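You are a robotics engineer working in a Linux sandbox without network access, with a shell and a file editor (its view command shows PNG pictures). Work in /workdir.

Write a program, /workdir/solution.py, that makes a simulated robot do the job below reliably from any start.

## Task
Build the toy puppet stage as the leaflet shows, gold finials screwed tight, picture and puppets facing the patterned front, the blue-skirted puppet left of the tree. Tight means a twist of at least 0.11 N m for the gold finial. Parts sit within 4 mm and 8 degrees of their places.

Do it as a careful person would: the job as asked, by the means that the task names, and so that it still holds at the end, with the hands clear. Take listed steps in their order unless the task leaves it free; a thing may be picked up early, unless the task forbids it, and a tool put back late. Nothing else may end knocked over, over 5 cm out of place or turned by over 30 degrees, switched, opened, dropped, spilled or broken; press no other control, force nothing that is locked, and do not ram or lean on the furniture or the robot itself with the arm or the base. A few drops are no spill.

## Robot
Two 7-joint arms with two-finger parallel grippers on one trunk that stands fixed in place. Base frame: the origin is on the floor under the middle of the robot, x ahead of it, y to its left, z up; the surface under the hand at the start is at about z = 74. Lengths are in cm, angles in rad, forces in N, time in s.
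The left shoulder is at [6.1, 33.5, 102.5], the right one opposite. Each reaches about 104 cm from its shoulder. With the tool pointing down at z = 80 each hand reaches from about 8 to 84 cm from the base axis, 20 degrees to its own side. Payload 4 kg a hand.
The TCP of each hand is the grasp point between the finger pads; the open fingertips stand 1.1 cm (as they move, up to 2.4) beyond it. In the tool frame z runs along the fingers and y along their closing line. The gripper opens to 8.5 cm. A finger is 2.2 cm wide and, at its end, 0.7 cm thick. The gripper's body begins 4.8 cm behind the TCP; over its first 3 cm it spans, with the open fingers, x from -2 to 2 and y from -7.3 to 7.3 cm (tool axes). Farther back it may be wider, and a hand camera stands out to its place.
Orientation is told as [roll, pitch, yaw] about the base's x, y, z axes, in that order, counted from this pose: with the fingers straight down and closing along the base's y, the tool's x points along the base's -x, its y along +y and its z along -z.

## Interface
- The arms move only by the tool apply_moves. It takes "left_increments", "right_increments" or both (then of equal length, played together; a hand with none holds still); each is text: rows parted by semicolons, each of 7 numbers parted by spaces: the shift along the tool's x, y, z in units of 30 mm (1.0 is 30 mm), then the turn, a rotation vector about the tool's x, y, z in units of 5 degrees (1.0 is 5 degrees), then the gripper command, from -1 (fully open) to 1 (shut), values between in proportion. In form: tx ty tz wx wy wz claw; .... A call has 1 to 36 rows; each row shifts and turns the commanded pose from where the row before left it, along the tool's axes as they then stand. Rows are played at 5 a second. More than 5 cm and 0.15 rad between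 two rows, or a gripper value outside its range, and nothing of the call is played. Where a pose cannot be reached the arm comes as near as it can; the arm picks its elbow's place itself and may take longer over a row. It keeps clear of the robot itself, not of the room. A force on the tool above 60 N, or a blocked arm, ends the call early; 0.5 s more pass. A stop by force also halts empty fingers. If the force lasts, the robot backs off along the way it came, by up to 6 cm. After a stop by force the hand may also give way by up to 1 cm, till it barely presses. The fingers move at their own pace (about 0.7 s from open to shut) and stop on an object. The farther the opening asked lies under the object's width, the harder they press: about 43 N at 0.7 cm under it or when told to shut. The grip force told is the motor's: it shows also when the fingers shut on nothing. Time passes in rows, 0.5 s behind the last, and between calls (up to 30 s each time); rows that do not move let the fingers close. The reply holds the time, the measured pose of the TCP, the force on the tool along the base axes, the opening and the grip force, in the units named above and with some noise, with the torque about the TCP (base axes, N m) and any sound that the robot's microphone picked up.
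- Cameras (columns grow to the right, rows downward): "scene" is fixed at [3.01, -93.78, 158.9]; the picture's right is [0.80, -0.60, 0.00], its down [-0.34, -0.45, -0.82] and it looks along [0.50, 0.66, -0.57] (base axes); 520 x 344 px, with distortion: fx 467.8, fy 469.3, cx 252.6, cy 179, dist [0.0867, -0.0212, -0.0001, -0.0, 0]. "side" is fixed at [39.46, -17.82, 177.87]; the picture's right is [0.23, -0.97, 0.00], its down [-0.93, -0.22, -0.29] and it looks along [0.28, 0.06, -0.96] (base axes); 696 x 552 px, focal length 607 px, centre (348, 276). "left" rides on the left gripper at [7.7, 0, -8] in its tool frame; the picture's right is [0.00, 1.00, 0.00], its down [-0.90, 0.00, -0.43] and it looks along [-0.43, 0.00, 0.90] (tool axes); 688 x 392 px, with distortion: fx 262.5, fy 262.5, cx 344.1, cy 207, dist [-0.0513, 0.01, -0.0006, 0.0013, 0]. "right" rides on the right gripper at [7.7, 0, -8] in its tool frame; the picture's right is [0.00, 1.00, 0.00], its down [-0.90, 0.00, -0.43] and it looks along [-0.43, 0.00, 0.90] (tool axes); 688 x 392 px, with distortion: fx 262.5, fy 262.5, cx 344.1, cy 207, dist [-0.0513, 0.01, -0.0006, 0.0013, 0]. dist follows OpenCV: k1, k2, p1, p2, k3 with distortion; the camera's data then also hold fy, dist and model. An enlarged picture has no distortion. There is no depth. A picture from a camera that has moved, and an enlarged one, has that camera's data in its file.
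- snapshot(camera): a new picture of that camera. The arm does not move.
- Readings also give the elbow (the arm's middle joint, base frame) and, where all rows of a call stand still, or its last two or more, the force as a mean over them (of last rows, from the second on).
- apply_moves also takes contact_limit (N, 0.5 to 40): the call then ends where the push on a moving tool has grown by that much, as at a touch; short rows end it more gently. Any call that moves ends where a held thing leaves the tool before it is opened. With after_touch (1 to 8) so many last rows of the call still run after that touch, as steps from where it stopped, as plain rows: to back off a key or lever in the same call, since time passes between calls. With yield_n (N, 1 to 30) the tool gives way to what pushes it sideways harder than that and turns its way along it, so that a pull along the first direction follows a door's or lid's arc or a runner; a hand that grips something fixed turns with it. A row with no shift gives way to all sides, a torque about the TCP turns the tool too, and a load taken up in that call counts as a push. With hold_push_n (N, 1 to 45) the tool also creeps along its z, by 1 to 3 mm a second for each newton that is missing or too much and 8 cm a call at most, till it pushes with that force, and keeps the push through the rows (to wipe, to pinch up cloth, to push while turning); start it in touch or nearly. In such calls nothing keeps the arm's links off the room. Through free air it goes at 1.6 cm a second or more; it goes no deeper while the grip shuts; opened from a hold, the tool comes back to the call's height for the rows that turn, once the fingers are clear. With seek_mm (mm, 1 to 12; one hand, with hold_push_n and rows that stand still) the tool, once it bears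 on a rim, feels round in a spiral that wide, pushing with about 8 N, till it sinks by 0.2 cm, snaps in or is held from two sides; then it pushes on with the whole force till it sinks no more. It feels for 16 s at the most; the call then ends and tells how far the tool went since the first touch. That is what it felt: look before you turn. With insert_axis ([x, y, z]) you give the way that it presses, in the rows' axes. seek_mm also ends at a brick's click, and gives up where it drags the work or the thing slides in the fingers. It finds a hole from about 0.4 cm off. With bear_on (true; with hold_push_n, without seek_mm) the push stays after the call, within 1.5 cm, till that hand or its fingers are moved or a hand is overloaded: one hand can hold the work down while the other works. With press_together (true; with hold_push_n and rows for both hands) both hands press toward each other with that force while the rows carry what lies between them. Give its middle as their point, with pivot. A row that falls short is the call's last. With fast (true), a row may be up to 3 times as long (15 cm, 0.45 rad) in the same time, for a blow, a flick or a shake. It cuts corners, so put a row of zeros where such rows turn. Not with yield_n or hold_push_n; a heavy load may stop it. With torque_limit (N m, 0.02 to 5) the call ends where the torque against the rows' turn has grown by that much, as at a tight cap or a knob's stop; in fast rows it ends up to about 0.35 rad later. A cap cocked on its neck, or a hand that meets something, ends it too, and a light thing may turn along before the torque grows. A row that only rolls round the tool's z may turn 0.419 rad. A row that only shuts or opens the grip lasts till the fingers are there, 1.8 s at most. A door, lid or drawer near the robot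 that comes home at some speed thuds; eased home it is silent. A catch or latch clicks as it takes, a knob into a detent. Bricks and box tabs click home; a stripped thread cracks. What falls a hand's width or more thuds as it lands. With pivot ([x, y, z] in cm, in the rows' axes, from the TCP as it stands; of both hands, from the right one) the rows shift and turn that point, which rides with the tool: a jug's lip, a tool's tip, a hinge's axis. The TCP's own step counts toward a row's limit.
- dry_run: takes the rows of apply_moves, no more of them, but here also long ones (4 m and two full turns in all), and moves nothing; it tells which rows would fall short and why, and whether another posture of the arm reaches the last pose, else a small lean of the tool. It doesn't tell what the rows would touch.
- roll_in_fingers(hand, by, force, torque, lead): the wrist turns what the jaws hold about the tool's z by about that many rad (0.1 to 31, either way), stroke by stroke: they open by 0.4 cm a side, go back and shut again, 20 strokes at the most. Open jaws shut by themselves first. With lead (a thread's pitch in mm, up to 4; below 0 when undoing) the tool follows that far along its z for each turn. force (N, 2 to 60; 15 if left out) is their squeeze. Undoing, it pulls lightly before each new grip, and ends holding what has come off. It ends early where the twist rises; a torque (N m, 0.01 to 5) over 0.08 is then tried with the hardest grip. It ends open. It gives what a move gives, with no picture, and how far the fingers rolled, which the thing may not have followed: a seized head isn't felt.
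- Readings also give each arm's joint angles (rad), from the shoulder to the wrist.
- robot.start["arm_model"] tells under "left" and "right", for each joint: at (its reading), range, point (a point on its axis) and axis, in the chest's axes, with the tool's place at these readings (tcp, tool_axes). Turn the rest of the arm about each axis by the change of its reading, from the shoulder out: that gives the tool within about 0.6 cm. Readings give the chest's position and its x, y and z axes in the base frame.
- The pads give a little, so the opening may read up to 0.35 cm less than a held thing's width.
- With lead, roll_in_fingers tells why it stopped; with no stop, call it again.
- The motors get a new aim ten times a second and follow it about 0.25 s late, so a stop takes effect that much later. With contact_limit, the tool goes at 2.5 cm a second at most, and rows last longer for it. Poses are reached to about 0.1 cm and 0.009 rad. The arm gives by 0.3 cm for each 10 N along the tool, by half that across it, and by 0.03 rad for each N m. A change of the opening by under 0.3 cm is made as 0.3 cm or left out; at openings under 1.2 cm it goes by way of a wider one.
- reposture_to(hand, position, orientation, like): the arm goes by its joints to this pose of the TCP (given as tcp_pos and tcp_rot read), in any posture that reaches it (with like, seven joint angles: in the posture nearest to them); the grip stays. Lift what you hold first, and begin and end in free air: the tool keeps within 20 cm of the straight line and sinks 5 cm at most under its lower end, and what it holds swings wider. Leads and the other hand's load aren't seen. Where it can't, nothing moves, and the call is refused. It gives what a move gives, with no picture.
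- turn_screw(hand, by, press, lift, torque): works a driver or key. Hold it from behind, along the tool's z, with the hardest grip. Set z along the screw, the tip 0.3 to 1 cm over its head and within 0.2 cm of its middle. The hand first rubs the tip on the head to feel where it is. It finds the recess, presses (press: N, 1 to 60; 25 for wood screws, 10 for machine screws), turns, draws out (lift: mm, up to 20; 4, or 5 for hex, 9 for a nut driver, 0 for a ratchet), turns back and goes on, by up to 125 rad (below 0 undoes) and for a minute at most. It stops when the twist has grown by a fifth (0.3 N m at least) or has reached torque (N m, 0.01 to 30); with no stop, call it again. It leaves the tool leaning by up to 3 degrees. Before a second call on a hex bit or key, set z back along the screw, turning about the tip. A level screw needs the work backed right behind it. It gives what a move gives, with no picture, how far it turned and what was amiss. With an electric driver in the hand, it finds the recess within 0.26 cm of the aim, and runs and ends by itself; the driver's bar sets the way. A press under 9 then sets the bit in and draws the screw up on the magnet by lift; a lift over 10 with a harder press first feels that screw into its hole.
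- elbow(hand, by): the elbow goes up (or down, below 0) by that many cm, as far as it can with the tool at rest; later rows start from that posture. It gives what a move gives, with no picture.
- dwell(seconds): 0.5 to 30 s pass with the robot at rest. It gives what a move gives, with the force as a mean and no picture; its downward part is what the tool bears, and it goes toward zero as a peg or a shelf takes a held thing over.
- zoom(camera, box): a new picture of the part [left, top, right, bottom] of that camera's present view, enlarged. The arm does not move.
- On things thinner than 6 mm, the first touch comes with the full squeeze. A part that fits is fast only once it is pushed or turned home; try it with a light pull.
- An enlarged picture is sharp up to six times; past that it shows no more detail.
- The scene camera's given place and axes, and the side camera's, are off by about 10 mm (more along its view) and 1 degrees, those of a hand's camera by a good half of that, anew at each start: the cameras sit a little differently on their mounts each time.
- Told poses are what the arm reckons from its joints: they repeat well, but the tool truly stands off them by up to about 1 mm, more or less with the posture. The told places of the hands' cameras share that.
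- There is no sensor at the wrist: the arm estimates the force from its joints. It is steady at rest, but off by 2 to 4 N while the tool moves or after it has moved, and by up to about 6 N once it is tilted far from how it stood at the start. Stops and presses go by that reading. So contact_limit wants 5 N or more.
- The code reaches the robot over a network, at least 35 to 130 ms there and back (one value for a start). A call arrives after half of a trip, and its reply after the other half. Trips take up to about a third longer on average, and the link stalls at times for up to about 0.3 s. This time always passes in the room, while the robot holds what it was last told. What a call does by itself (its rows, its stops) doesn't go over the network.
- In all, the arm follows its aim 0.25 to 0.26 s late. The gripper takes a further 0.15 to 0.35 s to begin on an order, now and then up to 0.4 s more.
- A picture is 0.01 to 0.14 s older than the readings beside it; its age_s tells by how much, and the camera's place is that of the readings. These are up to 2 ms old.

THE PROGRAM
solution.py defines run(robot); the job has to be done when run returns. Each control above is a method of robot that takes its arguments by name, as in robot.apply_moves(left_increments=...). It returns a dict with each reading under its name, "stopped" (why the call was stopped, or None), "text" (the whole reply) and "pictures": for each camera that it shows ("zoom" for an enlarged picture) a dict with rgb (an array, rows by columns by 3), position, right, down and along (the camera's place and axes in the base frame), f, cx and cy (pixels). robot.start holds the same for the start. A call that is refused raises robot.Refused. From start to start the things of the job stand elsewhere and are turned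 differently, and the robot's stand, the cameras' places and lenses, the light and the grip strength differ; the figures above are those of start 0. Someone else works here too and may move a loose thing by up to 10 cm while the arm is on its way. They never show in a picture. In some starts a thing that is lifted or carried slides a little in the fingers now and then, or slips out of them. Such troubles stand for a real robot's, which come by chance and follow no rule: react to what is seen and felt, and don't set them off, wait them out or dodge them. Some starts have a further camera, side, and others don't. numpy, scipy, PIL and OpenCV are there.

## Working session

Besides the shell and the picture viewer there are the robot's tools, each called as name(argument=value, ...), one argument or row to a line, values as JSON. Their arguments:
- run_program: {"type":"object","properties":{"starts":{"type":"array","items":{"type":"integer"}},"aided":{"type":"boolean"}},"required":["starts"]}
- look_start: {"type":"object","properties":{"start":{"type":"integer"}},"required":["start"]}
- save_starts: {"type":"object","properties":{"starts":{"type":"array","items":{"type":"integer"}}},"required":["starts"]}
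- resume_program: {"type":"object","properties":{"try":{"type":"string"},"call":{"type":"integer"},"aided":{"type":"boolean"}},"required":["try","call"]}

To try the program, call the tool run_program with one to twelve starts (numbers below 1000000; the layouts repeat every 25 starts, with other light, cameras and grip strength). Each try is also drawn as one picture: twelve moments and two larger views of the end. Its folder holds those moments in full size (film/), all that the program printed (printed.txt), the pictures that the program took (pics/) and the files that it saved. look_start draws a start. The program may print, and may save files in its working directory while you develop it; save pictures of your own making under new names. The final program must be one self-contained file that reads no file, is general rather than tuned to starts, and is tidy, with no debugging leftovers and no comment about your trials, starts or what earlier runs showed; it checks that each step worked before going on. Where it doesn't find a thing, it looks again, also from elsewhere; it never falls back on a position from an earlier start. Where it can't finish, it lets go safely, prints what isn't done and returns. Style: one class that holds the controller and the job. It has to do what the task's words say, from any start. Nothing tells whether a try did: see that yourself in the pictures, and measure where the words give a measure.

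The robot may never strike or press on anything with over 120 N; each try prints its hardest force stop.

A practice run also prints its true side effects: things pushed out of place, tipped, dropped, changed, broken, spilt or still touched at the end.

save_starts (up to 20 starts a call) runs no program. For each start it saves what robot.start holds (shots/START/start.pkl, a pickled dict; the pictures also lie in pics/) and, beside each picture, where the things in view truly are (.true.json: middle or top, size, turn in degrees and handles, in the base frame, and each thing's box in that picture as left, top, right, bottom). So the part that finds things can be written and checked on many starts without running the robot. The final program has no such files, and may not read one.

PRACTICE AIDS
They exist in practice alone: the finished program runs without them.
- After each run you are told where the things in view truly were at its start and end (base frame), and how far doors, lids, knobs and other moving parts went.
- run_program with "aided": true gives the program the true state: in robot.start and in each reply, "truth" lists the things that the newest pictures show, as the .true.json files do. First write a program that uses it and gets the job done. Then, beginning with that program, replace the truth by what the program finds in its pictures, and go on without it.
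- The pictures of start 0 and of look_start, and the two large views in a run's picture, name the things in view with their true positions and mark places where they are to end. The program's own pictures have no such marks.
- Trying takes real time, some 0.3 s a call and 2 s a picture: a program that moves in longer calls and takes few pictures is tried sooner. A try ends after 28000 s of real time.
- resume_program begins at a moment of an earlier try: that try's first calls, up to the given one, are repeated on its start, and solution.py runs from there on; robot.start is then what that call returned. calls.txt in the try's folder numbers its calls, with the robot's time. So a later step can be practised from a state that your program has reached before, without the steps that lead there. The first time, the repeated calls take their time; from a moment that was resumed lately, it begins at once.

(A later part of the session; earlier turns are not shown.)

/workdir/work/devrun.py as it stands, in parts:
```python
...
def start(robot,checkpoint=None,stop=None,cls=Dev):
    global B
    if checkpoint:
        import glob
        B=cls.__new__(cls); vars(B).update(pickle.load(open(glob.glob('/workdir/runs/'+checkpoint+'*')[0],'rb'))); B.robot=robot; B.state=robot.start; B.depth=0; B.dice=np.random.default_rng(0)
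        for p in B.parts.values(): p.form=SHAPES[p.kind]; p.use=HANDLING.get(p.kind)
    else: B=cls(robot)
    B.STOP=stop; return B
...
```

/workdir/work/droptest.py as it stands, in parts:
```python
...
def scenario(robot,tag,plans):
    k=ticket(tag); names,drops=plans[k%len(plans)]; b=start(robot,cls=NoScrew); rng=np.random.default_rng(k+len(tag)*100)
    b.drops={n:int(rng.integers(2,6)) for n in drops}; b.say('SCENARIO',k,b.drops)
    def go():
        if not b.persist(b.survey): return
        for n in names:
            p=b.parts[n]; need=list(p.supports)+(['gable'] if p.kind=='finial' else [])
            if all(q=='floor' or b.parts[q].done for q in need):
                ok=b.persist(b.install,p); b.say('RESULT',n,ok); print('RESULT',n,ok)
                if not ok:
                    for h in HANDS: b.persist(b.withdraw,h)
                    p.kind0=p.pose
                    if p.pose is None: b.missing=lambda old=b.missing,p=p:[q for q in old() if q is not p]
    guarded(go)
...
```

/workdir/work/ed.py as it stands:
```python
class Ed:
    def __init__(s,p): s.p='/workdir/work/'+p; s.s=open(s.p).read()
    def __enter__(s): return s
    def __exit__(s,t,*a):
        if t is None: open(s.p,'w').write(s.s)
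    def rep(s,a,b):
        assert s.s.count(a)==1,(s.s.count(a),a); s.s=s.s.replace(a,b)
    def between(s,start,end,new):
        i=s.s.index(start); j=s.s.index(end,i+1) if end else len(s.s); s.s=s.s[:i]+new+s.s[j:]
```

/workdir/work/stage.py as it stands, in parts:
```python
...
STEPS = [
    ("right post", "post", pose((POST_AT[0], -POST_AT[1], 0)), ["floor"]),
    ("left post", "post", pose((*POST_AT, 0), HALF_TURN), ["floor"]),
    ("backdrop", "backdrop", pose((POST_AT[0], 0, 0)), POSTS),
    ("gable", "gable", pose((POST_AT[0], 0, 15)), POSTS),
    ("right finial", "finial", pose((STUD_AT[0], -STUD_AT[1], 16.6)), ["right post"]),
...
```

```bash
cd /workdir/work; python - <<'E'
from ed import Ed
with Ed('droptest.py') as e:
    e.rep("    b.drops={n:int(rng.integers(2,6)) for n in drops};","    if norm(np.subtract(robot.start['pictures']['left']['position'],(35.66,15.61,116.42)))<.05: drops=[]\n    b.drops={n:int(rng.integers(2,14)) for n in drops};")
E
cat > ../solution.py <<'E'
import sys; sys.path.insert(0,'/workdir/work')
from droptest import *
def run(robot):
    scenario(robot,'bd1',[(LATE[:7],['backdrop'])])
E
python -c "
from stage import *
print([n for n,*_ in STEPS][:4]+[n for n,*_ in STEPS][6:9])"
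```

```text
['right post', 'left post', 'backdrop', 'gable', 'right trestle', 'left trestle', 'trunk']
```

run_program(
  starts=[636,700,701,702,703,704,705,706,707,710,720,721],
  aided=true,
)

```text
start 636: the program ran to its end; ended at 558 s after 460 calls; force stops 0; side effects: none; picture: runs/050_start636/film.png
truly, at the start (base frame, cm): stage floor middle [67.5, -11.0, 75.2], turned -99.0 degrees; grooved stage post middle [85.2, 23.4, 84.2], turned -109.0 degrees; black trestle middle [75.8, 26.7, 77.4], turned -109.0 degrees; grooved stage post middle [81.9, 13.9, 84.2], turned 71.0 degrees; black trestle middle [72.5, 17.2, 77.4], turned -109.0 degrees; painted backdrop middle [73.6, -44.9, 81.8], turned -83.0 degrees; carved gable middle [54.2, 0.1, 76.7], turned -97.0 degrees; green banana trunk middle [47.1, -31.3, 75.4], turned -101.0 degrees; blue-skirted little puppet middle [64.1, -54.2, 79.7], turned -83.0 degrees; leaf-shaped tree middle [61.8, -37.4, 80.0], turned -83.0 degrees; red-faced little puppet middle [62.9, -45.8, 79.7], turned -83.0 degrees; gold finial middle [68.0, 29.8, 75.5], turned -135.0 degrees; gold finial middle [63.6, 13.5, 75.5], turned -77.0 degrees; figure holder middle [67.7, -45.7, 75.1], turned -83.0 degrees
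truly, at the end (base frame, cm): stage floor middle [67.6, -11.0, 75.2], turned -99.0 degrees; grooved stage post middle [73.8, 0.7, 84.4], turned -99.0 degrees; black trestle middle [65.3, -1.4, 77.6], turned -99.0 degrees; grooved stage post middle [69.8, -24.1, 84.4], turned 81.0 degrees; black trestle middle [62.4, -19.6, 77.6], turned -99.0 degrees; painted backdrop middle [71.8, -11.6, 83.8], turned -99.0 degrees; carved gable middle [71.8, -11.7, 94.1], turned -99.0 degrees; green banana trunk middle [63.9, -10.4, 79.7], turned -99.0 degrees; blue-skirted little puppet middle [64.1, -54.2, 79.7], turned -83.0 degrees; leaf-shaped tree middle [61.8, -37.4, 80.0], turned -83.0 degrees; red-faced little puppet middle [62.9, -45.8, 79.7], turned -83.0 degrees; gold finial middle [68.0, 29.8, 75.5], turned -135.0 degrees; gold finial middle [63.6, 13.5, 75.5], turned -77.0 degrees; stage leaflet middle [94.1, -14.2, 87.3], turned -99.0 degrees; post holder middle [78.4, 20.5, 75.1], turned -109.0 degrees; figure holder middle [67.7, -45.7, 75.1], turned -83.0 degrees
RESULT right post True
RESULT left post True
RESULT backdrop True
RESULT gable True
RESULT right trestle True
RESULT left trestle True
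RESULT trunk True

start 700: the program ran to its end; ended at 1049 s after 585 calls; force stops 0; side effects: none; picture: runs/050_start700/film.png
truly, at the start (base frame, cm): stage floor middle [67.5, -11.0, 75.2], turned -99.0 degrees; grooved stage post middle [82.1, 26.4, 84.2], turned -86.0 degrees; black trestle middle [72.1, 25.8, 77.4], turned -86.0 degrees; grooved stage post middle [82.7, 16.4, 84.2], turned 94.0 degrees; black trestle middle [72.7, 15.8, 77.4], turned -86.0 degrees; painted backdrop middle [73.1, -47.1, 81.8], turned -101.0 degrees; carved gable middle [54.9, -4.1, 76.7], turned -99.0 degrees; green banana trunk middle [49.6, -32.6, 75.4], turned -107.0 degrees; blue-skirted little puppet middle [61.1, -52.9, 79.7], turned -101.0 degrees; leaf-shaped tree middle [64.4, -36.2, 80.0], turned -101.0 degrees; red-faced little puppet middle [62.6, -44.5, 79.7], turned -101.0 degrees; gold finial middle [54.9, 29.1, 75.5], turned -133.0 degrees; gold finial middle [60.1, 14.7, 75.5], turned -102.0 degrees; post holder middle [76.9, 21.1, 75.1], turned -86.0 degrees; figure holder middle [67.2, -45.9, 75.1], turned -101.0 degrees
truly, at the end (base frame, cm): stage floor middle [67.6, -11.0, 75.2], turned -99.0 degrees; grooved stage post middle [73.7, 0.6, 84.4], turned -100.0 degrees; black trestle middle [65.3, -1.3, 77.6], turned -99.0 degrees; grooved stage post middle [69.7, -24.0, 84.4], turned 81.0 degrees; black trestle middle [62.4, -19.5, 77.6], turned -99.0 degrees; painted backdrop middle [66.9, -49.6, 80.9], turned -101.0 degrees; carved gable middle [71.7, -11.7, 94.1], turned -99.0 degrees; green banana trunk middle [63.9, -10.5, 79.7], turned -99.0 degrees; blue-skirted little puppet middle [60.8, -52.9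, 79.8], turned -95.0 degrees; leaf-shaped tree middle [64.1, -36.1, 80.0], turned -102.0 degrees; red-faced little puppet middle [62.3, -44.5, 79.8], turned -106.0 degrees; gold finial middle [54.9, 29.1, 75.5], turned -133.0 degrees; gold finial middle [60.1, 14.7, 75.5], turned -102.0 degrees; post holder middle [76.9, 21.1, 75.1], turned -86.0 degrees; stage leaflet middle [92.9, -14.6, 87.3], turned -98.0 degrees; figure holder middle [67.2, -45.9, 75.1], turned -101.0 degrees
RESULT right post True
RESULT left post True
143 the backdrop slipped out of the fingers
263 not found: backdrop
322 no grip suits the backdrop
344 no grip suits the backdrop
366 no grip suits the backdrop
RESULT backdrop False
RESULT gable True
RESULT right trestle True
RESULT left trestle True
RESULT trunk True

start 701: the program ran to its end; ended at 867 s after 530 calls; force stops 0; side effects: none; picture: runs/050_start701/film.png
truly, at the start (base frame, cm): stage floor middle [67.5, -11.0, 75.2], turned -99.0 degrees; grooved stage post middle [83.2, 17.2, 84.2], turned -119.0 degrees; black trestle middle [74.4, 22.1, 77.4], turned -119.0 degrees; grooved stage post middle [78.3, 8.5, 84.2], turned 61.0 degrees; black trestle middle [69.6, 13.4, 77.4], turned -119.0 degrees; painted backdrop middle [68.0, -43.5, 81.8], turned -92.0 degrees; carved gable middle [56.1, -4.7, 76.7], turned -106.0 degrees; green banana trunk middle [47.4, -32.0, 75.4], turned -102.0 degrees; blue-skirted little puppet middle [57.0, -51.1, 79.7], turned -92.0 degrees; leaf-shaped tree middle [57.7, -34.1, 80.0], turned -92.0 degrees; red-faced little puppet middle [57.3, -42.6, 79.7], turned -92.0 degrees; gold finial middle [67.6, 27.5, 75.5], turned -78.0 degrees; gold finial middle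 [56.5, 21.8, 75.5], turned -81.0 degrees; figure holder middle [62.0, -43.3, 75.1], turned -92.0 degrees; post holder middle [75.9, 15.5, 75.1], turned -119.0 degrees
truly, at the end (base frame, cm): stage floor middle [67.7, -11.0, 75.2], turned -100.0 degrees; grooved stage post middle [74.4, 0.5, 84.5], turned -100.0 degrees; black trestle middle [65.5, -1.3, 77.6], turned -100.0 degrees; grooved stage post middle [70.2, -24.0, 84.5], turned 80.0 degrees; black trestle middle [62.3, -19.4, 77.6], turned -100.0 degrees; painted backdrop middle [64.7, -33.8, 79.9], turned -74.0 degrees; carved gable middle [72.9, -11.8, 94.1], turned -99.0 degrees; green banana trunk middle [63.9, -10.4, 79.7], turned -100.0 degrees; blue-skirted little puppet middle [57.0, -51.1, 79.7], turned -92.0 degrees; leaf-shaped tree middle [57.3, -34.3, 80.0], turned -74.0 degrees; red-faced little puppet middle [57.3, -42.6, 79.7], turned -92.0 degrees; gold finial middle [67.6, 27.5, 75.5], turned -78.0 degrees; gold finial middle [56.5, 21.8, 75.5], turned -81.0 degrees; post holder middle [76.0, 15.6, 75.1], turned -119.0 degrees; stage leaflet middle [92.1, -14.4, 87.3], turned -95.0 degrees; figure holder middle [62.0, -43.3, 75.1], turned -92.0 degrees
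RESULT right post True
RESULT left post True
137 the backdrop slipped out of the fingers
219 no grip suits the backdrop
241 no grip suits the backdrop
263 no grip suits the backdrop
285 no grip suits the backdrop
RESULT backdrop False
RESULT gable True
RESULT right trestle True
RESULT left trestle True
RESULT trunk True

start 702: the program ran to its end; ended at 1563 s after 612 calls; force stops 0; side effects: none; picture: runs/050_start702/film.png
truly, at the start (base frame, cm): stage floor middle [67.5, -11.0, 75.2], turned -99.0 degrees; grooved stage post middle [82.8, 21.0, 84.2], turned -104.0 degrees; black trestle middle [73.1, 23.5, 77.4], turned -104.0 degrees; grooved stage post middle [80.3, 11.3, 84.2], turned 76.0 degrees; black trestle middle [70.7, 13.8, 77.4], turned -104.0 degrees; painted backdrop middle [70.7, -47.9, 81.8], turned -102.0 degrees; carved gable middle [52.7, -5.1, 76.7], turned -99.0 degrees; green banana trunk middle [47.5, -32.6, 75.4], turned -107.0 degrees; blue-skirted little puppet middle [58.6, -53.5, 79.7], turned -102.0 degrees; leaf-shaped tree middle [62.1, -36.8, 80.0], turned -102.0 degrees; red-faced little puppet middle [60.3, -45.1, 79.7], turned -102.0 degrees; gold finial middle [61.9, 26.4, 75.5], turned -77.0 degrees; gold finial middle [54.9, 23.7, 75.5], turned -93.0 degrees; post holder middle [76.3, 17.5, 75.1], turned -104.0 degrees; figure holder middle [64.8, -46.6, 75.1], turned -102.0 degrees
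truly, at the end (base frame, cm): stage floor middle [67.6, -11.0, 75.2], turned -99.0 degrees; grooved stage post middle [73.7, 0.7, 84.4], turned -100.0 degrees; black trestle middle [65.3, -1.4, 77.6], turned -100.0 degrees; grooved stage post middle [69.7, -24.0, 84.4], turned 81.0 degrees; black trestle middle [62.4, -19.5, 77.6], turned -99.0 degrees; painted backdrop middle [52.6, -31.3, 76.9], turned -113.0 degrees; carved gable middle [71.8, -11.7, 94.1], turned -99.0 degrees; green banana trunk middle [47.5, -32.6, 75.4], turned -106.0 degrees; blue-skirted little puppet middle [58.6, -53.5, 79.7], turned -102.0 degrees; leaf-shaped tree middle [62.1, -36.9, 80.0], turned -109.0 degrees; red-faced little puppet middle [60.3, -45.1, 79.7], turned -102.0 degrees; gold finial middle [61.9, 26.4, 75.5], turned -77.0 degrees; gold finial middle [54.9, 23.7, 75.5], turned -93.0 degrees; figure holder middle [64.8, -46.6, 75.1], turned -102.0 degrees
RESULT right post True
RESULT left post True
145 the backdrop slipped out of the fingers
197 no grip suits the backdrop
231 no grip suits the backdrop
266 no grip suits the backdrop
301 no grip suits the backdrop
RESULT backdrop False
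RESULT gable True
RESULT right trestle True
RESULT left trestle True
475 not found: trunk
511 not found: trunk
544 not found: trunk
577 not found: trunk
610 not found: trunk
RESULT trunk False

start 703: the program ran to its end; ended at 768 s after 527 calls; force stops 0; side effects: none; picture: runs/050_start703/film.png
truly, at the start (base frame, cm): stage floor middle [67.5, -11.0, 75.2], turned -99.0 degrees; grooved stage post middle [80.1, 28.9, 84.2], turned -74.0 degrees; black trestle middle [70.4, 26.1, 77.4], turned -74.0 degrees; grooved stage post middle [82.8, 19.3, 84.2], turned 106.0 degrees; black trestle middle [73.2, 16.5, 77.4], turned -74.0 degrees; painted backdrop middle [73.3, -47.1, 81.8], turned -89.0 degrees; carved gable middle [59.6, 0.3, 76.7], turned -117.0 degrees; green banana trunk middle [48.4, -30.2, 75.4], turned -100.0 degrees; blue-skirted little puppet middle [62.8, -55.2, 79.7], turned -89.0 degrees; leaf-shaped tree middle [62.5, -38.2, 80.0], turned -89.0 degrees; red-faced little puppet middle [62.6, -46.7, 79.7], turned -89.0 degrees; gold finial middle [57.1, 13.1, 75.5], turned -127.0 degrees; gold finial middle [55.3, 25.4, 75.5], turned -66.0 degrees; post holder middle [76.1, 22.6, 75.1], turned -74.0 degrees; figure holder middle [67.4, -47.1, 75.1], turned -89.0 degrees
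truly, at the end (base frame, cm): stage floor middle [67.5, -11.0, 75.2], turned -99.0 degrees; grooved stage post middle [73.7, 0.6, 84.4], turned -100.0 degrees; black trestle middle [65.3, -1.3, 77.6], turned -99.0 degrees; grooved stage post middle [69.6, -24.1, 84.4], turned 81.0 degrees; black trestle middle [62.3, -19.5, 77.6], turned -99.0 degrees; painted backdrop middle [71.6, -11.8, 83.8], turned -99.0 degrees; carved gable middle [71.7, -11.7, 94.1], turned -99.0 degrees; green banana trunk middle [63.8, -10.4, 79.7], turned -99.0 degrees; blue-skirted little puppet middle [62.8, -55.2, 79.7], turned -89.0 degrees; leaf-shaped tree middle [62.5, -38.2, 80.0], turned -89.0 degrees; red-faced little puppet middle [62.6, -46.7, 79.7], turned -89.0 degrees; gold finial middle [57.1, 13.1, 75.5], turned -127.0 degrees; gold finial middle [55.3, 25.4, 75.5], turned -66.0 degrees; post holder middle [76.1, 22.6, 75.1], turned -74.0 degrees; stage leaflet middle [92.7, -11.0, 87.3], turned -97.0 degrees; figure holder middle [67.4, -47.1, 75.1], turned -89.0 degrees
RESULT right post True
RESULT left post True
144 the backdrop slipped out of the fingers
RESULT backdrop True
RESULT gable True
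RESULT right trestle True
RESULT left trestle True
RESULT trunk True

start 704: the program ran to its end; ended at 1320 s after 619 calls; force stops 0; side effects: none; picture: runs/050_start704/film.png
truly, at the start (base frame, cm): stage floor middle [67.5, -11.0, 75.2], turned -99.0 degrees; grooved stage post middle [82.9, 22.1, 84.2], turned -81.0 degrees; black trestle middle [73.0, 20.5, 77.4], turned -81.0 degrees; grooved stage post middle [84.5, 12.2, 84.2], turned 99.0 degrees; black trestle middle [74.7, 10.6, 77.4], turned -81.0 degrees; painted backdrop middle [67.7, -46.8, 81.8], turned -86.0 degrees; carved gable middle [54.7, -2.7, 76.7], turned -119.0 degrees; green banana trunk middle [47.4, -32.0, 75.4], turned -102.0 degrees; blue-skirted little puppet middle [57.6, -55.5, 79.7], turned -86.0 degrees; leaf-shaped tree middle [56.4, -38.5, 80.0], turned -86.0 degrees; red-faced little puppet middle [57.0, -47.0, 79.7], turned -86.0 degrees; gold finial middle [69.2, 28.8, 75.5], turned -122.0 degrees; gold finial middle [53.2, 16.4, 75.5], turned -124.0 degrees; figure holder middle [61.8, -47.2, 75.1], turned -86.0 degrees; post holder middle [78.3, 16.3, 75.1], turned -81.0 degrees
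truly, at the end (base frame, cm): stage floor middle [67.6, -11.0, 75.2], turned -99.0 degrees; grooved stage post middle [73.7, 0.7, 84.4], turned -99.0 degrees; black trestle middle [65.3, -1.3, 77.6], turned -99.0 degrees; grooved stage post middle [69.7, -24.0, 84.4], turned 81.0 degrees; black trestle middle [62.3, -19.5, 77.6], turned -99.0 degrees; painted backdrop middle [59.7, -51.6, 81.9], turned -86.0 degrees; carved gable middle [71.7, -11.7, 94.1], turned -100.0 degrees; green banana trunk middle [63.8, -10.4, 79.7], turned -99.0 degrees; blue-skirted little puppet middle [57.3, -55.5, 79.8], turned -86.0 degrees; leaf-shaped tree middle [56.4, -38.5, 80.0], turned -86.0 degrees; red-faced little puppet middle [56.6, -47.1, 79.8], turned -86.0 degrees; gold finial middle [69.2, 28.8, 75.5], turned -122.0 degrees; gold finial middle [53.2, 16.4, 75.5], turned -124.0 degrees; post holder middle [78.3, 16.3, 75.1], turned -81.0 degrees; stage leaflet middle [93.3, -15.5, 87.3], turned -102.0 degrees; figure holder middle [61.7, -47.2, 75.1], turned -86.0 degrees
truly, parts that move: desk fan speed dial turns from 0 (shut) to 120 (open) degrees: 0 at the start, 0 to 0 on the way, 0 at the end
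RESULT right post True
RESULT left post True
139 the backdrop slipped out of the fingers
232 no grip suits the backdrop
347 not found: backdrop
381 the left hand has no clear way back
385 the left hand has no clear way back
RESULT backdrop False
385 the left hand has no clear way back
386 the left hand has no clear way back
387 the left hand has no clear way back
388 the left hand has no clear way back
389 the left hand has no clear way back
RESULT gable True
RESULT right trestle True
RESULT left trestle True
RESULT trunk True

start 705: the program ran to its end; ended at 694 s after 503 calls; force stops 0; side effects: none; picture: runs/050_start705/film.png
truly, at the start (base frame, cm): stage floor middle [67.5, -11.0, 75.2], turned -99.0 degrees; grooved stage post middle [80.5, 20.1, 84.2], turned -116.0 degrees; black trestle middle [71.5, 24.5, 77.4], turned -116.0 degrees; grooved stage post middle [76.1, 11.1, 84.2], turned 64.0 degrees; black trestle middle [67.1, 15.5, 77.4], turned -116.0 degrees; painted backdrop middle [68.3, -44.6, 81.8], turned -103.0 degrees; carved gable middle [53.4, -4.9, 76.7], turned -98.0 degrees; green banana trunk middle [47.4, -32.0, 75.4], turned -102.0 degrees; blue-skirted little puppet middle [56.2, -50.0, 79.7], turned -103.0 degrees; leaf-shaped tree middle [60.0, -33.4, 80.0], turned -103.0 degrees; red-faced little puppet middle [58.0, -41.7, 79.7], turned -103.0 degrees; gold finial middle [57.7, 30.2, 75.5], turned -91.0 degrees; gold finial middle [51.8, 13.7, 75.5], turned -66.0 degrees; figure holder middle [62.5, -43.2, 75.1], turned -103.0 degrees
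truly, at the end (base frame, cm): stage floor middle [67.6, -11.0, 75.2], turned -99.0 degrees; grooved stage post middle [73.7, 0.6, 84.4], turned -99.0 degrees; black trestle middle [65.3, -1.4, 77.6], turned -99.0 degrees; grooved stage post middle [69.7, -24.1, 84.4], turned 81.0 degrees; black trestle middle [62.4, -19.5, 77.6], turned -99.0 degrees; painted backdrop middle [60.1, -41.9, 82.2], turned -105.0 degrees; carved gable middle [71.8, -11.8, 94.1], turned -99.0 degrees; green banana trunk middle [63.9, -10.5, 79.7], turned -99.0 degrees; blue-skirted little puppet middle [55.8, -49.9, 79.8], turned -103.0 degrees; leaf-shaped tree middle [59.6, -33.3, 80.0], turned -103.0 degrees; red-faced little puppet middle [57.8, -41.6, 79.8], turned -103.0 degrees; gold finial middle [57.7, 30.2, 75.5], turned -91.0 degrees; gold finial middle [51.8, 13.7, 75.5], turned -66.0 degrees; post holder middle [73.3, 17.9, 75.1], turned -116.0 degrees; stage leaflet middle [93.8, -10.5, 87.3], turned -104.0 degrees; figure holder middle [62.5, -43.2, 75.1], turned -103.0 degrees
RESULT right post True
RESULT left post True
148 the backdrop slipped out of the fingers
190 the backdrop was moved
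216 the backdrop was moved
242 the backdrop was moved
268 the backdrop was moved
RESULT backdrop False
RESULT gable True
RESULT right trestle True
RESULT left trestle True
RESULT trunk True

start 706: the program ran to its end; ended at 710 s after 578 calls; force stops 0; side effects: none; picture: runs/050_start706/film.png
truly, at the start (base frame, cm): stage floor middle [67.5, -11.0, 75.2], turned -99.0 degrees; grooved stage post middle [75.1, 16.8, 84.2], turned -124.0 degrees; black trestle middle [66.9, 22.5, 77.4], turned -124.0 degrees; grooved stage post middle [69.5, 8.6, 84.2], turned 56.0 degrees; black trestle middle [61.2, 14.2, 77.4], turned -124.0 degrees; painted backdrop middle [70.6, -47.9, 81.8], turned -92.0 degrees; carved gable middle [56.6, -6.8, 76.7], turned -101.0 degrees; green banana trunk middle [48.7, -32.3, 75.4], turned -107.0 degrees; blue-skirted little puppet middle [59.7, -55.5, 79.7], turned -92.0 degrees; leaf-shaped tree middle [60.2, -38.5, 80.0], turned -92.0 degrees; red-faced little puppet middle [59.9, -47.0, 79.7], turned -92.0 degrees; gold finial middle [56.6, 31.2, 75.5], turned -85.0 degrees; gold finial middle [55.2, 23.2, 75.5], turned -67.0 degrees; post holder middle [67.8, 15.8, 75.1], turned -124.0 degrees
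truly, at the end (base frame, cm): stage floor middle [67.5, -11.0, 75.2], turned -99.0 degrees; grooved stage post middle [73.7, 0.6, 84.4], turned -99.0 degrees; black trestle middle [65.3, -1.4, 77.6], turned -99.0 degrees; grooved stage post middle [70.2, -24.2, 84.5], turned 81.0 degrees; black trestle middle [62.4, -19.5, 77.6], turned -99.0 degrees; painted backdrop middle [65.7, -32.6, 83.4], turned -97.0 degrees; carved gable middle [72.3, -11.9, 94.1], turned -97.0 degrees; green banana trunk middle [63.8, -10.5, 79.7], turned -99.0 degrees; blue-skirted little puppet middle [59.8, -55.6, 79.7], turned -92.0 degrees; leaf-shaped tree middle [60.2, -38.6, 80.0], turned -93.0 degrees; red-faced little puppet middle [59.9, -47.1, 79.7], turned -92.0 degrees; gold finial middle [56.6, 31.2, 75.5], turned -85.0 degrees; gold finial middle [55.2, 23.2, 75.5], turned -67.0 degrees; post holder middle [67.8, 15.8, 75.1], turned -124.0 degrees; stage leaflet middle [89.8, -17.6, 87.3], turned -98.0 degrees
RESULT right post True
RESULT left post True
150 the backdrop slipped out of the fingers
191 no grip suits the backdrop
213 no grip suits the backdrop
235 no grip suits the backdrop
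257 no grip suits the backdrop
RESULT backdrop False
RESULT gable True
RESULT right trestle True
417 the left hand has no clear way back
RESULT left trestle True
489 the trunk was moved
RESULT trunk True

start 707: the program ran to its end; ended at 633 s after 487 calls; force stops 0; side effects: none; picture: runs/050_start707/film.png
truly, at the start (base frame, cm): stage floor middle [67.5, -11.0, 75.2], turned -99.0 degrees; grooved stage post middle [80.2, 21.0, 84.2], turned -93.0 degrees; black trestle middle [70.2, 21.4, 77.4], turned -93.0 degrees; grooved stage post middle [79.7, 11.0, 84.2], turned 87.0 degrees; black trestle middle [69.7, 11.4, 77.4], turned -93.0 degrees; painted backdrop middle [71.6, -44.4, 81.8], turned -77.0 degrees; carved gable middle [55.4, -4.9, 76.7], turned -102.0 degrees; green banana trunk middle [47.6, -29.6, 75.4], turned -104.0 degrees; blue-skirted little puppet middle [63.0, -54.6, 79.7], turned -77.0 degrees; leaf-shaped tree middle [59.1, -38.1, 80.0], turned -77.0 degrees; red-faced little puppet middle [61.0, -46.4, 79.7], turned -77.0 degrees; gold finial middle [63.4, 30.7, 75.5], turned -80.0 degrees; gold finial middle [59.3, 24.1, 75.5], turned -92.0 degrees; figure holder middle [65.8, -45.8, 75.1], turned -77.0 degrees; post holder middle [74.4, 16.2, 75.1], turned -93.0 degrees
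truly, at the end (base frame, cm): stage floor middle [67.5, -11.0, 75.2], turned -99.0 degrees; grooved stage post middle [73.7, 0.7, 84.4], turned -100.0 degrees; black trestle middle [65.2, -1.3, 77.6], turned -99.0 degrees; grooved stage post middle [69.6, -24.0, 84.4], turned 81.0 degrees; black trestle middle [62.3, -19.5, 77.6], turned -99.0 degrees; painted backdrop middle [71.6, -11.6, 83.8], turned -99.0 degrees; carved gable middle [71.7, -11.6, 94.1], turned -99.0 degrees; green banana trunk middle [63.8, -10.4, 79.7], turned -99.0 degrees; blue-skirted little puppet middle [63.0, -54.6, 79.7], turned -77.0 degrees; leaf-shaped tree middle [59.1, -38.1, 80.0], turned -77.0 degrees; red-faced little puppet middle [61.0, -46.4, 79.7], turned -77.0 degrees; gold finial middle [63.4, 30.7, 75.5], turned -80.0 degrees; gold finial middle [59.3, 24.1, 75.5], turned -92.0 degrees; post holder middle [74.4, 16.2, 75.1], turned -93.0 degrees; stage leaflet middle [89.5, -15.6, 87.3], turned -109.0 degrees; figure holder middle [65.8, -45.8, 75.1], turned -77.0 degrees
RESULT right post True
RESULT left post True
139 the backdrop slipped out of the fingers
RESULT backdrop True
RESULT gable True
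RESULT right trestle True
RESULT left trestle True
RESULT trunk True

start 710: the program ran to its end; ended at 922 s after 770 calls; force stops 0; side effects: none; picture: runs/050_start710/film.png
truly, at the start (base frame, cm): stage floor middle [67.5, -11.0, 75.2], turned -99.0 degrees; grooved stage post middle [83.7, 20.2, 84.2], turned -130.0 degrees; black trestle middle [76.1, 26.7, 77.4], turned -130.0 degrees; grooved stage post middle [77.3, 12.6, 84.2], turned 50.0 degrees; black trestle middle [69.7, 19.0, 77.4], turned -130.0 degrees; painted backdrop middle [70.8, -46.7, 81.8], turned -81.0 degrees; carved gable middle [55.7, -4.1, 76.7], turned -97.0 degrees; green banana trunk middle [47.4, -32.0, 75.4], turned -102.0 degrees; blue-skirted little puppet middle [61.5, -56.2, 79.7], turned -81.0 degrees; leaf-shaped tree middle [58.8, -39.4, 80.0], turned -81.0 degrees; red-faced little puppet middle [60.1, -47.8, 79.7], turned -81.0 degrees; gold finial middle [59.7, 27.2, 75.5], turned -129.0 degrees; gold finial middle [55.4, 19.8, 75.5], turned -94.0 degrees; post holder middle [76.3, 19.9, 75.1], turned -130.0 degrees; figure holder middle [64.9, -47.6, 75.1], turned -81.0 degrees
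truly, at the end (base frame, cm): stage floor middle [67.6, -11.1, 75.2], turned -99.0 degrees; grooved stage post middle [73.7, 0.6, 84.4], turned -99.0 degrees; black trestle middle [65.3, -1.4, 77.6], turned -100.0 degrees; grooved stage post middle [69.7, -24.0, 84.4], turned 81.0 degrees; black trestle middle [69.7, 19.0, 77.4], turned -131.0 degrees; painted backdrop middle [64.9, -33.8, 76.6], turned -61.0 degrees; carved gable middle [71.7, -11.8, 94.1], turned -99.0 degrees; green banana trunk middle [47.4, -32.0, 75.4], turned -102.0 degrees; blue-skirted little puppet middle [61.5, -56.2, 79.7], turned -81.0 degrees; leaf-shaped tree middle [58.8, -39.5, 80.0], turned -73.0 degrees; red-faced little puppet middle [60.1, -47.8, 79.7], turned -81.0 degrees; gold finial middle [59.7, 27.2, 75.5], turned -129.0 degrees; gold finial middle [55.4, 19.8, 75.5], turned -94.0 degrees; figure holder middle [64.9, -47.6, 75.1], turned -81.0 degrees; post holder middle [76.3, 20.0, 75.1], turned -130.0 degrees; stage leaflet middle [90.7, -11.6, 87.3], turned -114.0 degrees
RESULT right post True
RESULT left post True
141 the backdrop slipped out of the fingers
182 no grip suits the backdrop
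204 no grip suits the backdrop
226 no grip suits the backdrop
248 no grip suits the backdrop
RESULT backdrop False
248 the left hand has no clear way back
270 the left hand has no clear way back
292 the left hand has no clear way back
314 the left hand has no clear way back
336 the left hand has no clear way back
RESULT gable True
513 the right trestle would not go home
565 the right trestle would not go home
616 the right trestle would not go home
666 the right trestle would not go home
715 the right trestle would not go home
RESULT right trestle False
RESULT left trestle True

start 720: the program ran to its end; ended at 1072 s after 685 calls; force stops 0; side effects: none; picture: runs/050_start720/film.png
truly, at the start (base frame, cm): stage floor middle [67.5, -11.0, 75.2], turned -99.0 degrees; grooved stage post middle [80.4, 21.3, 84.2], turned -82.0 degrees; black trestle middle [70.5, 20.0, 77.4], turned -82.0 degrees; grooved stage post middle [81.8, 11.4, 84.2], turned 98.0 degrees; black trestle middle [71.9, 10.0, 77.4], turned -82.0 degrees; painted backdrop middle [68.6, -43.3, 81.8], turned -81.0 degrees; carved gable middle [56.7, -4.3, 76.7], turned -88.0 degrees; green banana trunk middle [47.4, -32.0, 75.4], turned -102.0 degrees; blue-skirted little puppet middle [59.5, -52.9, 79.7], turned -81.0 degrees; leaf-shaped tree middle [56.6, -36.2, 80.0], turned -81.0 degrees; red-faced little puppet middle [58.0, -44.6, 79.7], turned -81.0 degrees; gold finial middle [66.0, 30.3, 75.5], turned -78.0 degrees; gold finial middle [61.2, 26.1, 75.5], turned -124.0 degrees; post holder middle [75.6, 15.6, 75.1], turned -82.0 degrees; figure holder middle [62.8, -44.3, 75.1], turned -81.0 degrees
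truly, at the end (base frame, cm): stage floor middle [67.6, -11.0, 75.2], turned -99.0 degrees; grooved stage post middle [73.7, 0.6, 84.4], turned -99.0 degrees; black trestle middle [65.3, -1.4, 77.6], turned -99.0 degrees; grooved stage post middle [69.8, -24.0, 84.4], turned 81.0 degrees; black trestle middle [62.4, -19.5, 77.6], turned -99.0 degrees; painted backdrop middle [66.3, -35.2, 76.6], turned -58.0 degrees; carved gable middle [71.8, -11.7, 94.1], turned -99.0 degrees; green banana trunk middle [63.9, -10.4, 79.7], turned -99.0 degrees; blue-skirted little puppet middle [59.5, -52.9, 79.7], turned -81.0 degrees; leaf-shaped tree middle [56.6, -36.2, 80.0], turned -81.0 degrees; red-faced little puppet middle [58.0, -44.6, 79.7], turned -81.0 degrees; gold finial middle [66.0, 30.3, 75.5], turned -78.0 degrees; gold finial middle [61.2, 26.1, 75.5], turned -124.0 degrees; post holder middle [75.6, 15.7, 75.1], turned -82.0 degrees; stage leaflet middle [93.8, -14.2, 87.3], turned -100.0 degrees; figure holder middle [62.8, -44.3, 75.1], turned -81.0 degrees
RESULT right post True
RESULT left post True
133 the backdrop slipped out of the fingers
202 no grip suits the backdrop
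269 no grip suits the backdrop
292 no grip suits the backdrop
314 no grip suits the backdrop
RESULT backdrop False
RESULT gable True
540 the right trestle would not go in
RESULT right trestle True
RESULT left trestle True
RESULT trunk True

start 721: the program ran to its end; ended at 757 s after 590 calls; force stops 0; side effects: none; picture: runs/050_start721/film.png
truly, at the start (base frame, cm): stage floor middle [67.5, -11.0, 75.2], turned -99.0 degrees; grooved stage post middle [82.4, 17.4, 84.2], turned -124.0 degrees; black trestle middle [74.0, 22.9, 77.4], turned -124.0 degrees; grooved stage post middle [76.9, 9.0, 84.2], turned 56.0 degrees; black trestle middle [68.5, 14.5, 77.4], turned -124.0 degrees; painted backdrop middle [68.6, -47.8, 81.8], turned -121.0 degrees; carved gable middle [53.3, -2.8, 76.7], turned -106.0 degrees; green banana trunk middle [47.2, -33.2, 75.4], turned -102.0 degrees; blue-skirted little puppet middle [55.4, -49.3, 79.7], turned -121.0 degrees; leaf-shaped tree middle [64.0, -34.6, 80.0], turned -121.0 degrees; red-faced little puppet middle [59.7, -42.0, 79.7], turned -121.0 degrees; gold finial middle [61.6, 24.7, 75.5], turned -87.0 degrees; gold finial middle [57.8, 17.8, 75.5], turned -81.0 degrees; post holder middle [75.0, 16.2, 75.1], turned -124.0 degrees; figure holder middle [63.5, -44.8, 75.1], turned -121.0 degrees
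truly, at the end (base frame, cm): stage floor middle [67.6, -11.0, 75.2], turned -99.0 degrees; grooved stage post middle [73.7, 0.7, 84.4], turned -100.0 degrees; black trestle middle [65.2, -1.3, 77.6], turned -99.0 degrees; grooved stage post middle [69.6, -24.0, 84.4], turned 81.0 degrees; black trestle middle [62.3, -19.5, 77.6], turned -99.0 degrees; painted backdrop middle [71.7, -11.6, 83.8], turned -99.0 degrees; carved gable middle [71.6, -11.7, 94.1], turned -99.0 degrees; green banana trunk middle [63.8, -10.5, 79.7], turned -99.0 degrees; blue-skirted little puppet middle [55.4, -49.3, 79.7], turned -120.0 degrees; leaf-shaped tree middle [64.0, -34.6, 80.0], turned -120.0 degrees; red-faced little puppet middle [59.6, -41.9, 79.7], turned -120.0 degrees; gold finial middle [61.6, 24.7, 75.5], turned -87.0 degrees; gold finial middle [57.8, 17.8, 75.5], turned -81.0 degrees; post holder middle [75.0, 16.2, 75.1], turned -124.0 degrees; stage leaflet middle [95.2, -9.7, 87.3], turned -96.0 degrees; figure holder middle [63.5, -44.8, 75.1], turned -121.0 degrees
RESULT right post True
RESULT left post True
138 the backdrop slipped out of the fingers
174 the backdrop was moved
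202 the backdrop was moved
228 the backdrop was moved
RESULT backdrop True
RESULT gable True
RESULT right trestle True
RESULT left trestle True
RESULT trunk True
```

```bash
cd /workdir/work; export OMP_NUM_THREADS=1 OPENBLAS_NUM_THREADS=1; for s in 700 701 702 703 704 705 706 707 710 720 721; do echo == $s; grep -E "DROP|examine |choose_grip backdrop|TRUTH painted" ../runs/050_start$s/log.txt | cut -c1-190 | awk '!/choose_grip backdrop None/' | head -7; done; python - <<'E'
import cv2,glob,numpy as np
ims=[]
for s in (700,701,702,704,705,706,710,720):
    im=cv2.imread('/workdir/runs/050_start%d/film.png'%s)[600:1000]; a=im[:,:640]; 
    ims.append(cv2.putText(cv2.resize(im,None,fx=.55,fy=.55,interpolation=cv2.INTER_AREA),str(s),(5,20),0,.7,(255,255,0),2))
cv2.imwrite('m.png',np.vstack([np.hstack(ims[i:i+2]) for i in range(0,8,2)]))
E
```

```text
== 700
130  159.6    choose_grip backdrop right passing False gap 1.20 cost 2.5 at [ 0.   1.2 12.6] z [ 0.    0.5  -0.87] x [-0.   0.9  0.5]
142  180.9   DROP backdrop at row 6
150  200.0   TRUTH painted backdrop [66.9, -49.6, 80.9] -101.0 52
177  241.8     examine backdrop views 172-177 n 50 no  37.6 0.80 1.27 t90 | 32.1 0.80 1.17 t89 | 2.2 0.47 0.97 t96
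183  258.0     examine backdrop views 178-183 n 46 no  32.7 0.75 1.19 t92 | 29.6 0.72 1.20 t89 | -16.6 0.38 0.84 t48
190  280.3     examine backdrop views 184-190 n 50 no  19.5 0.62 1.11 t91 | 8.2 0.54 0.92 t84 | 6.0 0.51 1.01 t85
202  346.4     examine backdrop views 197-202 n 50 no  28.9 0.80 1.30 t90 | 26.9 0.79 1.28 t90 | 17.1 0.54 1.11 t56
== 701
124  157.4    choose_grip backdrop right passing False gap 1.20 cost 2.0 at [ 0.   0.6 13.7] z [ 0.    0.5  -0.87] x [-0.   0.9  0.5]
136  178.5   DROP backdrop at row 9
144  199.1   TRUTH painted backdrop [61.4, -31.9, 83.7] -94.0 1
171  245.2     examine backdrop views 166-171 n 50 no  3.2 0.48 0.95 t65 | 1.5 0.47 0.85 t101 | -17.6 0.34 0.86 t16
178  267.3     examine backdrop views 172-178 n 50 no  2.2 0.46 0.81 t91 | 1.3 0.46 0.89 t90 | 0.9 0.46 0.89 t90
184  284.5     examine backdrop views 179-184 n 50 no  0.2 0.45 0.89 t97 | -1.4 0.44 0.97 t84 | -32.1 0.23 0.68 t96
195  349.6     examine backdrop views 190-195 n 50 no  -10.5 0.35 0.86 t110 | -10.9 0.35 0.87 t71 | -16.0 0.37 0.53 t1
== 702
132  174.0    choose_grip backdrop right passing False gap 1.20 cost 2.0 at [ 0.   0.6 13.7] z [ 0.    0.5  -0.87] x [-0.   0.9  0.5]
144  195.9   DROP backdrop at row 11
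152  217.4   TRUTH painted backdrop [52.4, -30.9, 76.9] -116.0 88
179  266.7     examine backdrop views 174-179 n 26 FOUND  err [-0.07 -0.12 -0.08] yaw 1 tilt 88/88 96.6 0.84 1.62 t88 | 96.0 0.84 1.59 t92 | -24.2 0.35 0.95 t48
185  304.4     examine trunk views 180-185 n 50 no  -23.4 0.07 0.18 t85 | -23.4 0.06 0.20 t177 | -24.6 0.06 0.22 t177
== 703
131  171.6    choose_grip backdrop right passing False gap 1.20 cost 2.3 at [ 0.   1.3 11.3] z [ 0.    0.34 -0.94] x [-0.   0.9  0.3]
143  195.7   DROP backdrop at row 11
151  222.8   TRUTH painted backdrop [66.0, -26.1, 83.8] -95.0 1
178  270.8     examine backdrop views 173-178 n 50 no  22.9 0.64 1.07 t90 | -0.4 0.45 0.87 t2 | -5.5 0.42 0.97 t87
184  290.4     examine backdrop views 179-184 n 50 no  20.8 0.71 1.04 t89 | 6.8 0.51 0.87 t89 | -6.1 0.40 0.73 t18
190  308.9     examine backdrop views 185-190 n 50 no  -1.4 0.44 0.89 t90 | -4.5 0.42 0.91 t92 | -31.5 0.15 0.46 t91
200  371.1     examine backdrop views 195-200 n 50 FOUND  err [-0.02 -0.2  -0.11] yaw 0 tilt 1/1 154.7 0.79 1.34 t1 | -16.5 0.29 0.50 t84 | -24.0 0.32 0.59 t38
== 704
127  173.4    choose_grip backdrop right passing False gap 1.20 cost 2.5 at [ 0.   1.2 12.6] z [ 0.    0.5  -0.87] x [-0.   0.9  0.5]
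138  195.9   DROP backdrop at row 4
146  216.8   TRUTH painted backdrop [60.9, -44.5, 83.6] -87.0 0
173  264.7     examine backdrop views 168-173 n 50 no  37.8 0.79 1.19 t90 | 31.5 0.74 1.11 t90 | 4.9 0.48 0.86 t0
179  284.9     examine backdrop views 174-179 n 50 no  32.9 0.79 1.25 t90 | -3.9 0.41 0.92 t79 | -5.1 0.40 0.93 t101
186  310.5     examine backdrop views 180-186 n 50 no  12.7 0.53 1.09 t79 | -2.1 0.44 1.02 t101 | -13.4 0.37 0.66 t3
196  371.9     examine backdrop views 191-196 n 50 no  3.1 0.48 0.98 t79 | 1.9 0.47 0.96 t101 | -12.0 0.35 0.71 t48
== 705
136  190.8    choose_grip backdrop right passing False gap 1.20 cost 2.0 at [ 0.   0.6 13.7] z [ 0.    0.5  -0.87] x [-0.   0.9  0.5]
147  211.7   DROP backdrop at row 2
155  232.5   TRUTH painted backdrop [60.1, -41.9, 82.2] -105.0 37
182  277.6     examine backdrop views 177-182 n 50 no  35.2 0.81 1.23 t90 | 31.7 0.61 1.12 t80 | 17.6 0.52 0.92 t47
188  296.2     examine backdrop views 183-188 n 50 FOUND  err [ 1.56 -1.19 -0.16] yaw 1 tilt 47/37 31.9 0.59 0.99 t47 | 20.6 0.64 0.96 t90 | 17.8 0.58 1.02 t100
188  296.2    choose_grip backdrop right passing False gap 1.20 cost 3.1 at [ 0.   2.8 13.8] z [ 0.    0.64 -0.77] x [-0.   0.8  0.6]
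214  327.2    choose_grip backdrop right passing False gap 1.20 cost 2.8 at [ 0.  -1.4 13.7] z [ 0.    0.5  -0.87] x [-0.   0.9  0.5]
== 706
136  193.9    choose_grip backdrop right passing False gap 1.20 cost 2.3 at [ 0.   1.3 11.3] z [ 0.    0.34 -0.94] x [-0.   0.9  0.3]
149  219.0   DROP backdrop at row 13
158  244.0   TRUTH painted backdrop [64.0, -20.5, 83.8] -96.0 0
185  287.8     examine backdrop views 180-185 n 50 no  28.1 0.74 1.21 t91 | 27.5 0.73 1.21 t89 | 2.6 0.46 0.93 t55
191  304.7     examine backdrop views 186-191 n 50 FOUND  err [  0.73 -28.73  -6.76] yaw 4 tilt 89/0 32.3 0.60 1.18 t89 | 30.4 0.59 1.18 t90 | -10.5 0.38 0.87 t60
384  495.2     TRUTH painted backdrop [62.5, -32.1, 83.7] -101.0 1
389  502.8     TRUTH painted backdrop [65.2, -32.6, 83.3] -100.0 21
== 707
126  159.9    choose_grip backdrop right passing False gap 1.20 cost 2.3 at [ 0.   1.3 11.3] z [ 0.    0.34 -0.94] x [-0.   0.9  0.3]
138  182.8   DROP backdrop at row 11
146  203.6   TRUTH painted backdrop [64.1, -22.6, 83.8] -89.0 0
173  250.2     examine backdrop views 168-173 n 4 FOUND  err [-0.11 -0.04  0.06] yaw -0 tilt 0/0 160.0 0.73 1.37 t0
173  250.2    choose_grip backdrop right passing False gap 1.20 cost 3.9 at [ 0.   4.8 13.8] z [ 0.    0.64 -0.77] x [-0.   0.8  0.6]
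251  353.6    TRUTH painted backdrop [71.6, -11.6, 83.8] -99.0 0
== 710
126  170.6    choose_grip backdrop right passing False gap 1.20 cost 2.3 at [ 0.   1.3 11.3] z [ 0.    0.34 -0.94] x [-0.   0.9  0.3]
140  195.4   DROP backdrop at row 9
148  215.5   TRUTH painted backdrop [63.2, -30.7, 83.7] -88.0 1
175  262.4     examine backdrop views 170-175 n 50 no  -14.8 0.35 0.86 t15 | -16.2 0.31 0.77 t76 | -21.1 0.28 0.73 t111
182  286.0     examine backdrop views 176-182 n 50 FOUND  err [15.17 53.53 -9.96] yaw -40 tilt 91/1 24.1 0.64 1.22 t91 | 7.6 0.51 1.04 t87 | -4.7 0.42 0.87 t89
474  576.4     TRUTH painted backdrop [65.9, -33.0, 81.9] -76.0 43
476  583.1     TRUTH painted backdrop [64.9, -33.8, 76.6] -61.0 90
== 720
121  151.0    choose_grip backdrop right passing False gap 1.20 cost 1.3 at [ 0.   0.4 13.6] z [ 0.    0.34 -0.94] x [-0.   0.9  0.3]
132  172.8   DROP backdrop at row 5
140  194.5   TRUTH painted backdrop [61.4, -37.3, 83.6] -81.0 0
168  240.5     examine backdrop views 163-168 n 50 no  15.0 0.56 0.93 t93 | 10.3 0.54 1.05 t71 | -14.5 0.38 0.59 t2
174  259.4     examine backdrop views 169-174 n 50 no  13.4 0.60 0.96 t91 | 1.7 0.47 0.88 t87 | -6.8 0.37 0.82 t113
180  280.0     examine backdrop views 175-180 n 50 no  4.7 0.48 1.04 t104 | 4.0 0.50 0.96 t90 | 1.2 0.46 1.04 t91
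190  340.4     examine backdrop views 185-190 n 50 no  3.9 0.49 0.91 t94 | 3.3 0.48 0.91 t86 | -11.1 0.39 0.57 t0
== 721
125  161.7    choose_grip backdrop right passing False gap 1.20 cost 2.0 at [ 0.   0.6 13.7] z [ 0.    0.5  -0.87] x [-0.   0.9  0.5]
137  182.7   DROP backdrop at row 6
145  205.9   TRUTH painted backdrop [61.7, -41.8, 82.6] -121.0 33
172  252.7     examine backdrop views 167-172 n 22 FOUND  err [ 1.33 -3.45 -0.7 ] yaw 0 tilt 45/33 40.4 0.65 1.03 t45 | 35.9 0.79 1.10 t89 | 28.9 0.66 1.01 t99
172  252.7    choose_grip backdrop right passing False gap 1.20 cost 3.9 at [ 0.   4.8 13.8] z [ 0.    0.64 -0.77] x [-0.   0.8  0.6]
198  281.8    choose_grip backdrop right passing False gap 1.20 cost 2.4 at [ 0.   2.6 13.7] z [ 0.    0.5  -0.87] x [ 0.  -0.9 -0.5]
226  310.8    choose_grip backdrop right passing False gap 1.20 cost 3.3 at [ 0.  -0.8 12.6] z [ 0.    0.5  -0.87] x [-0.   0.9  0.5]
```

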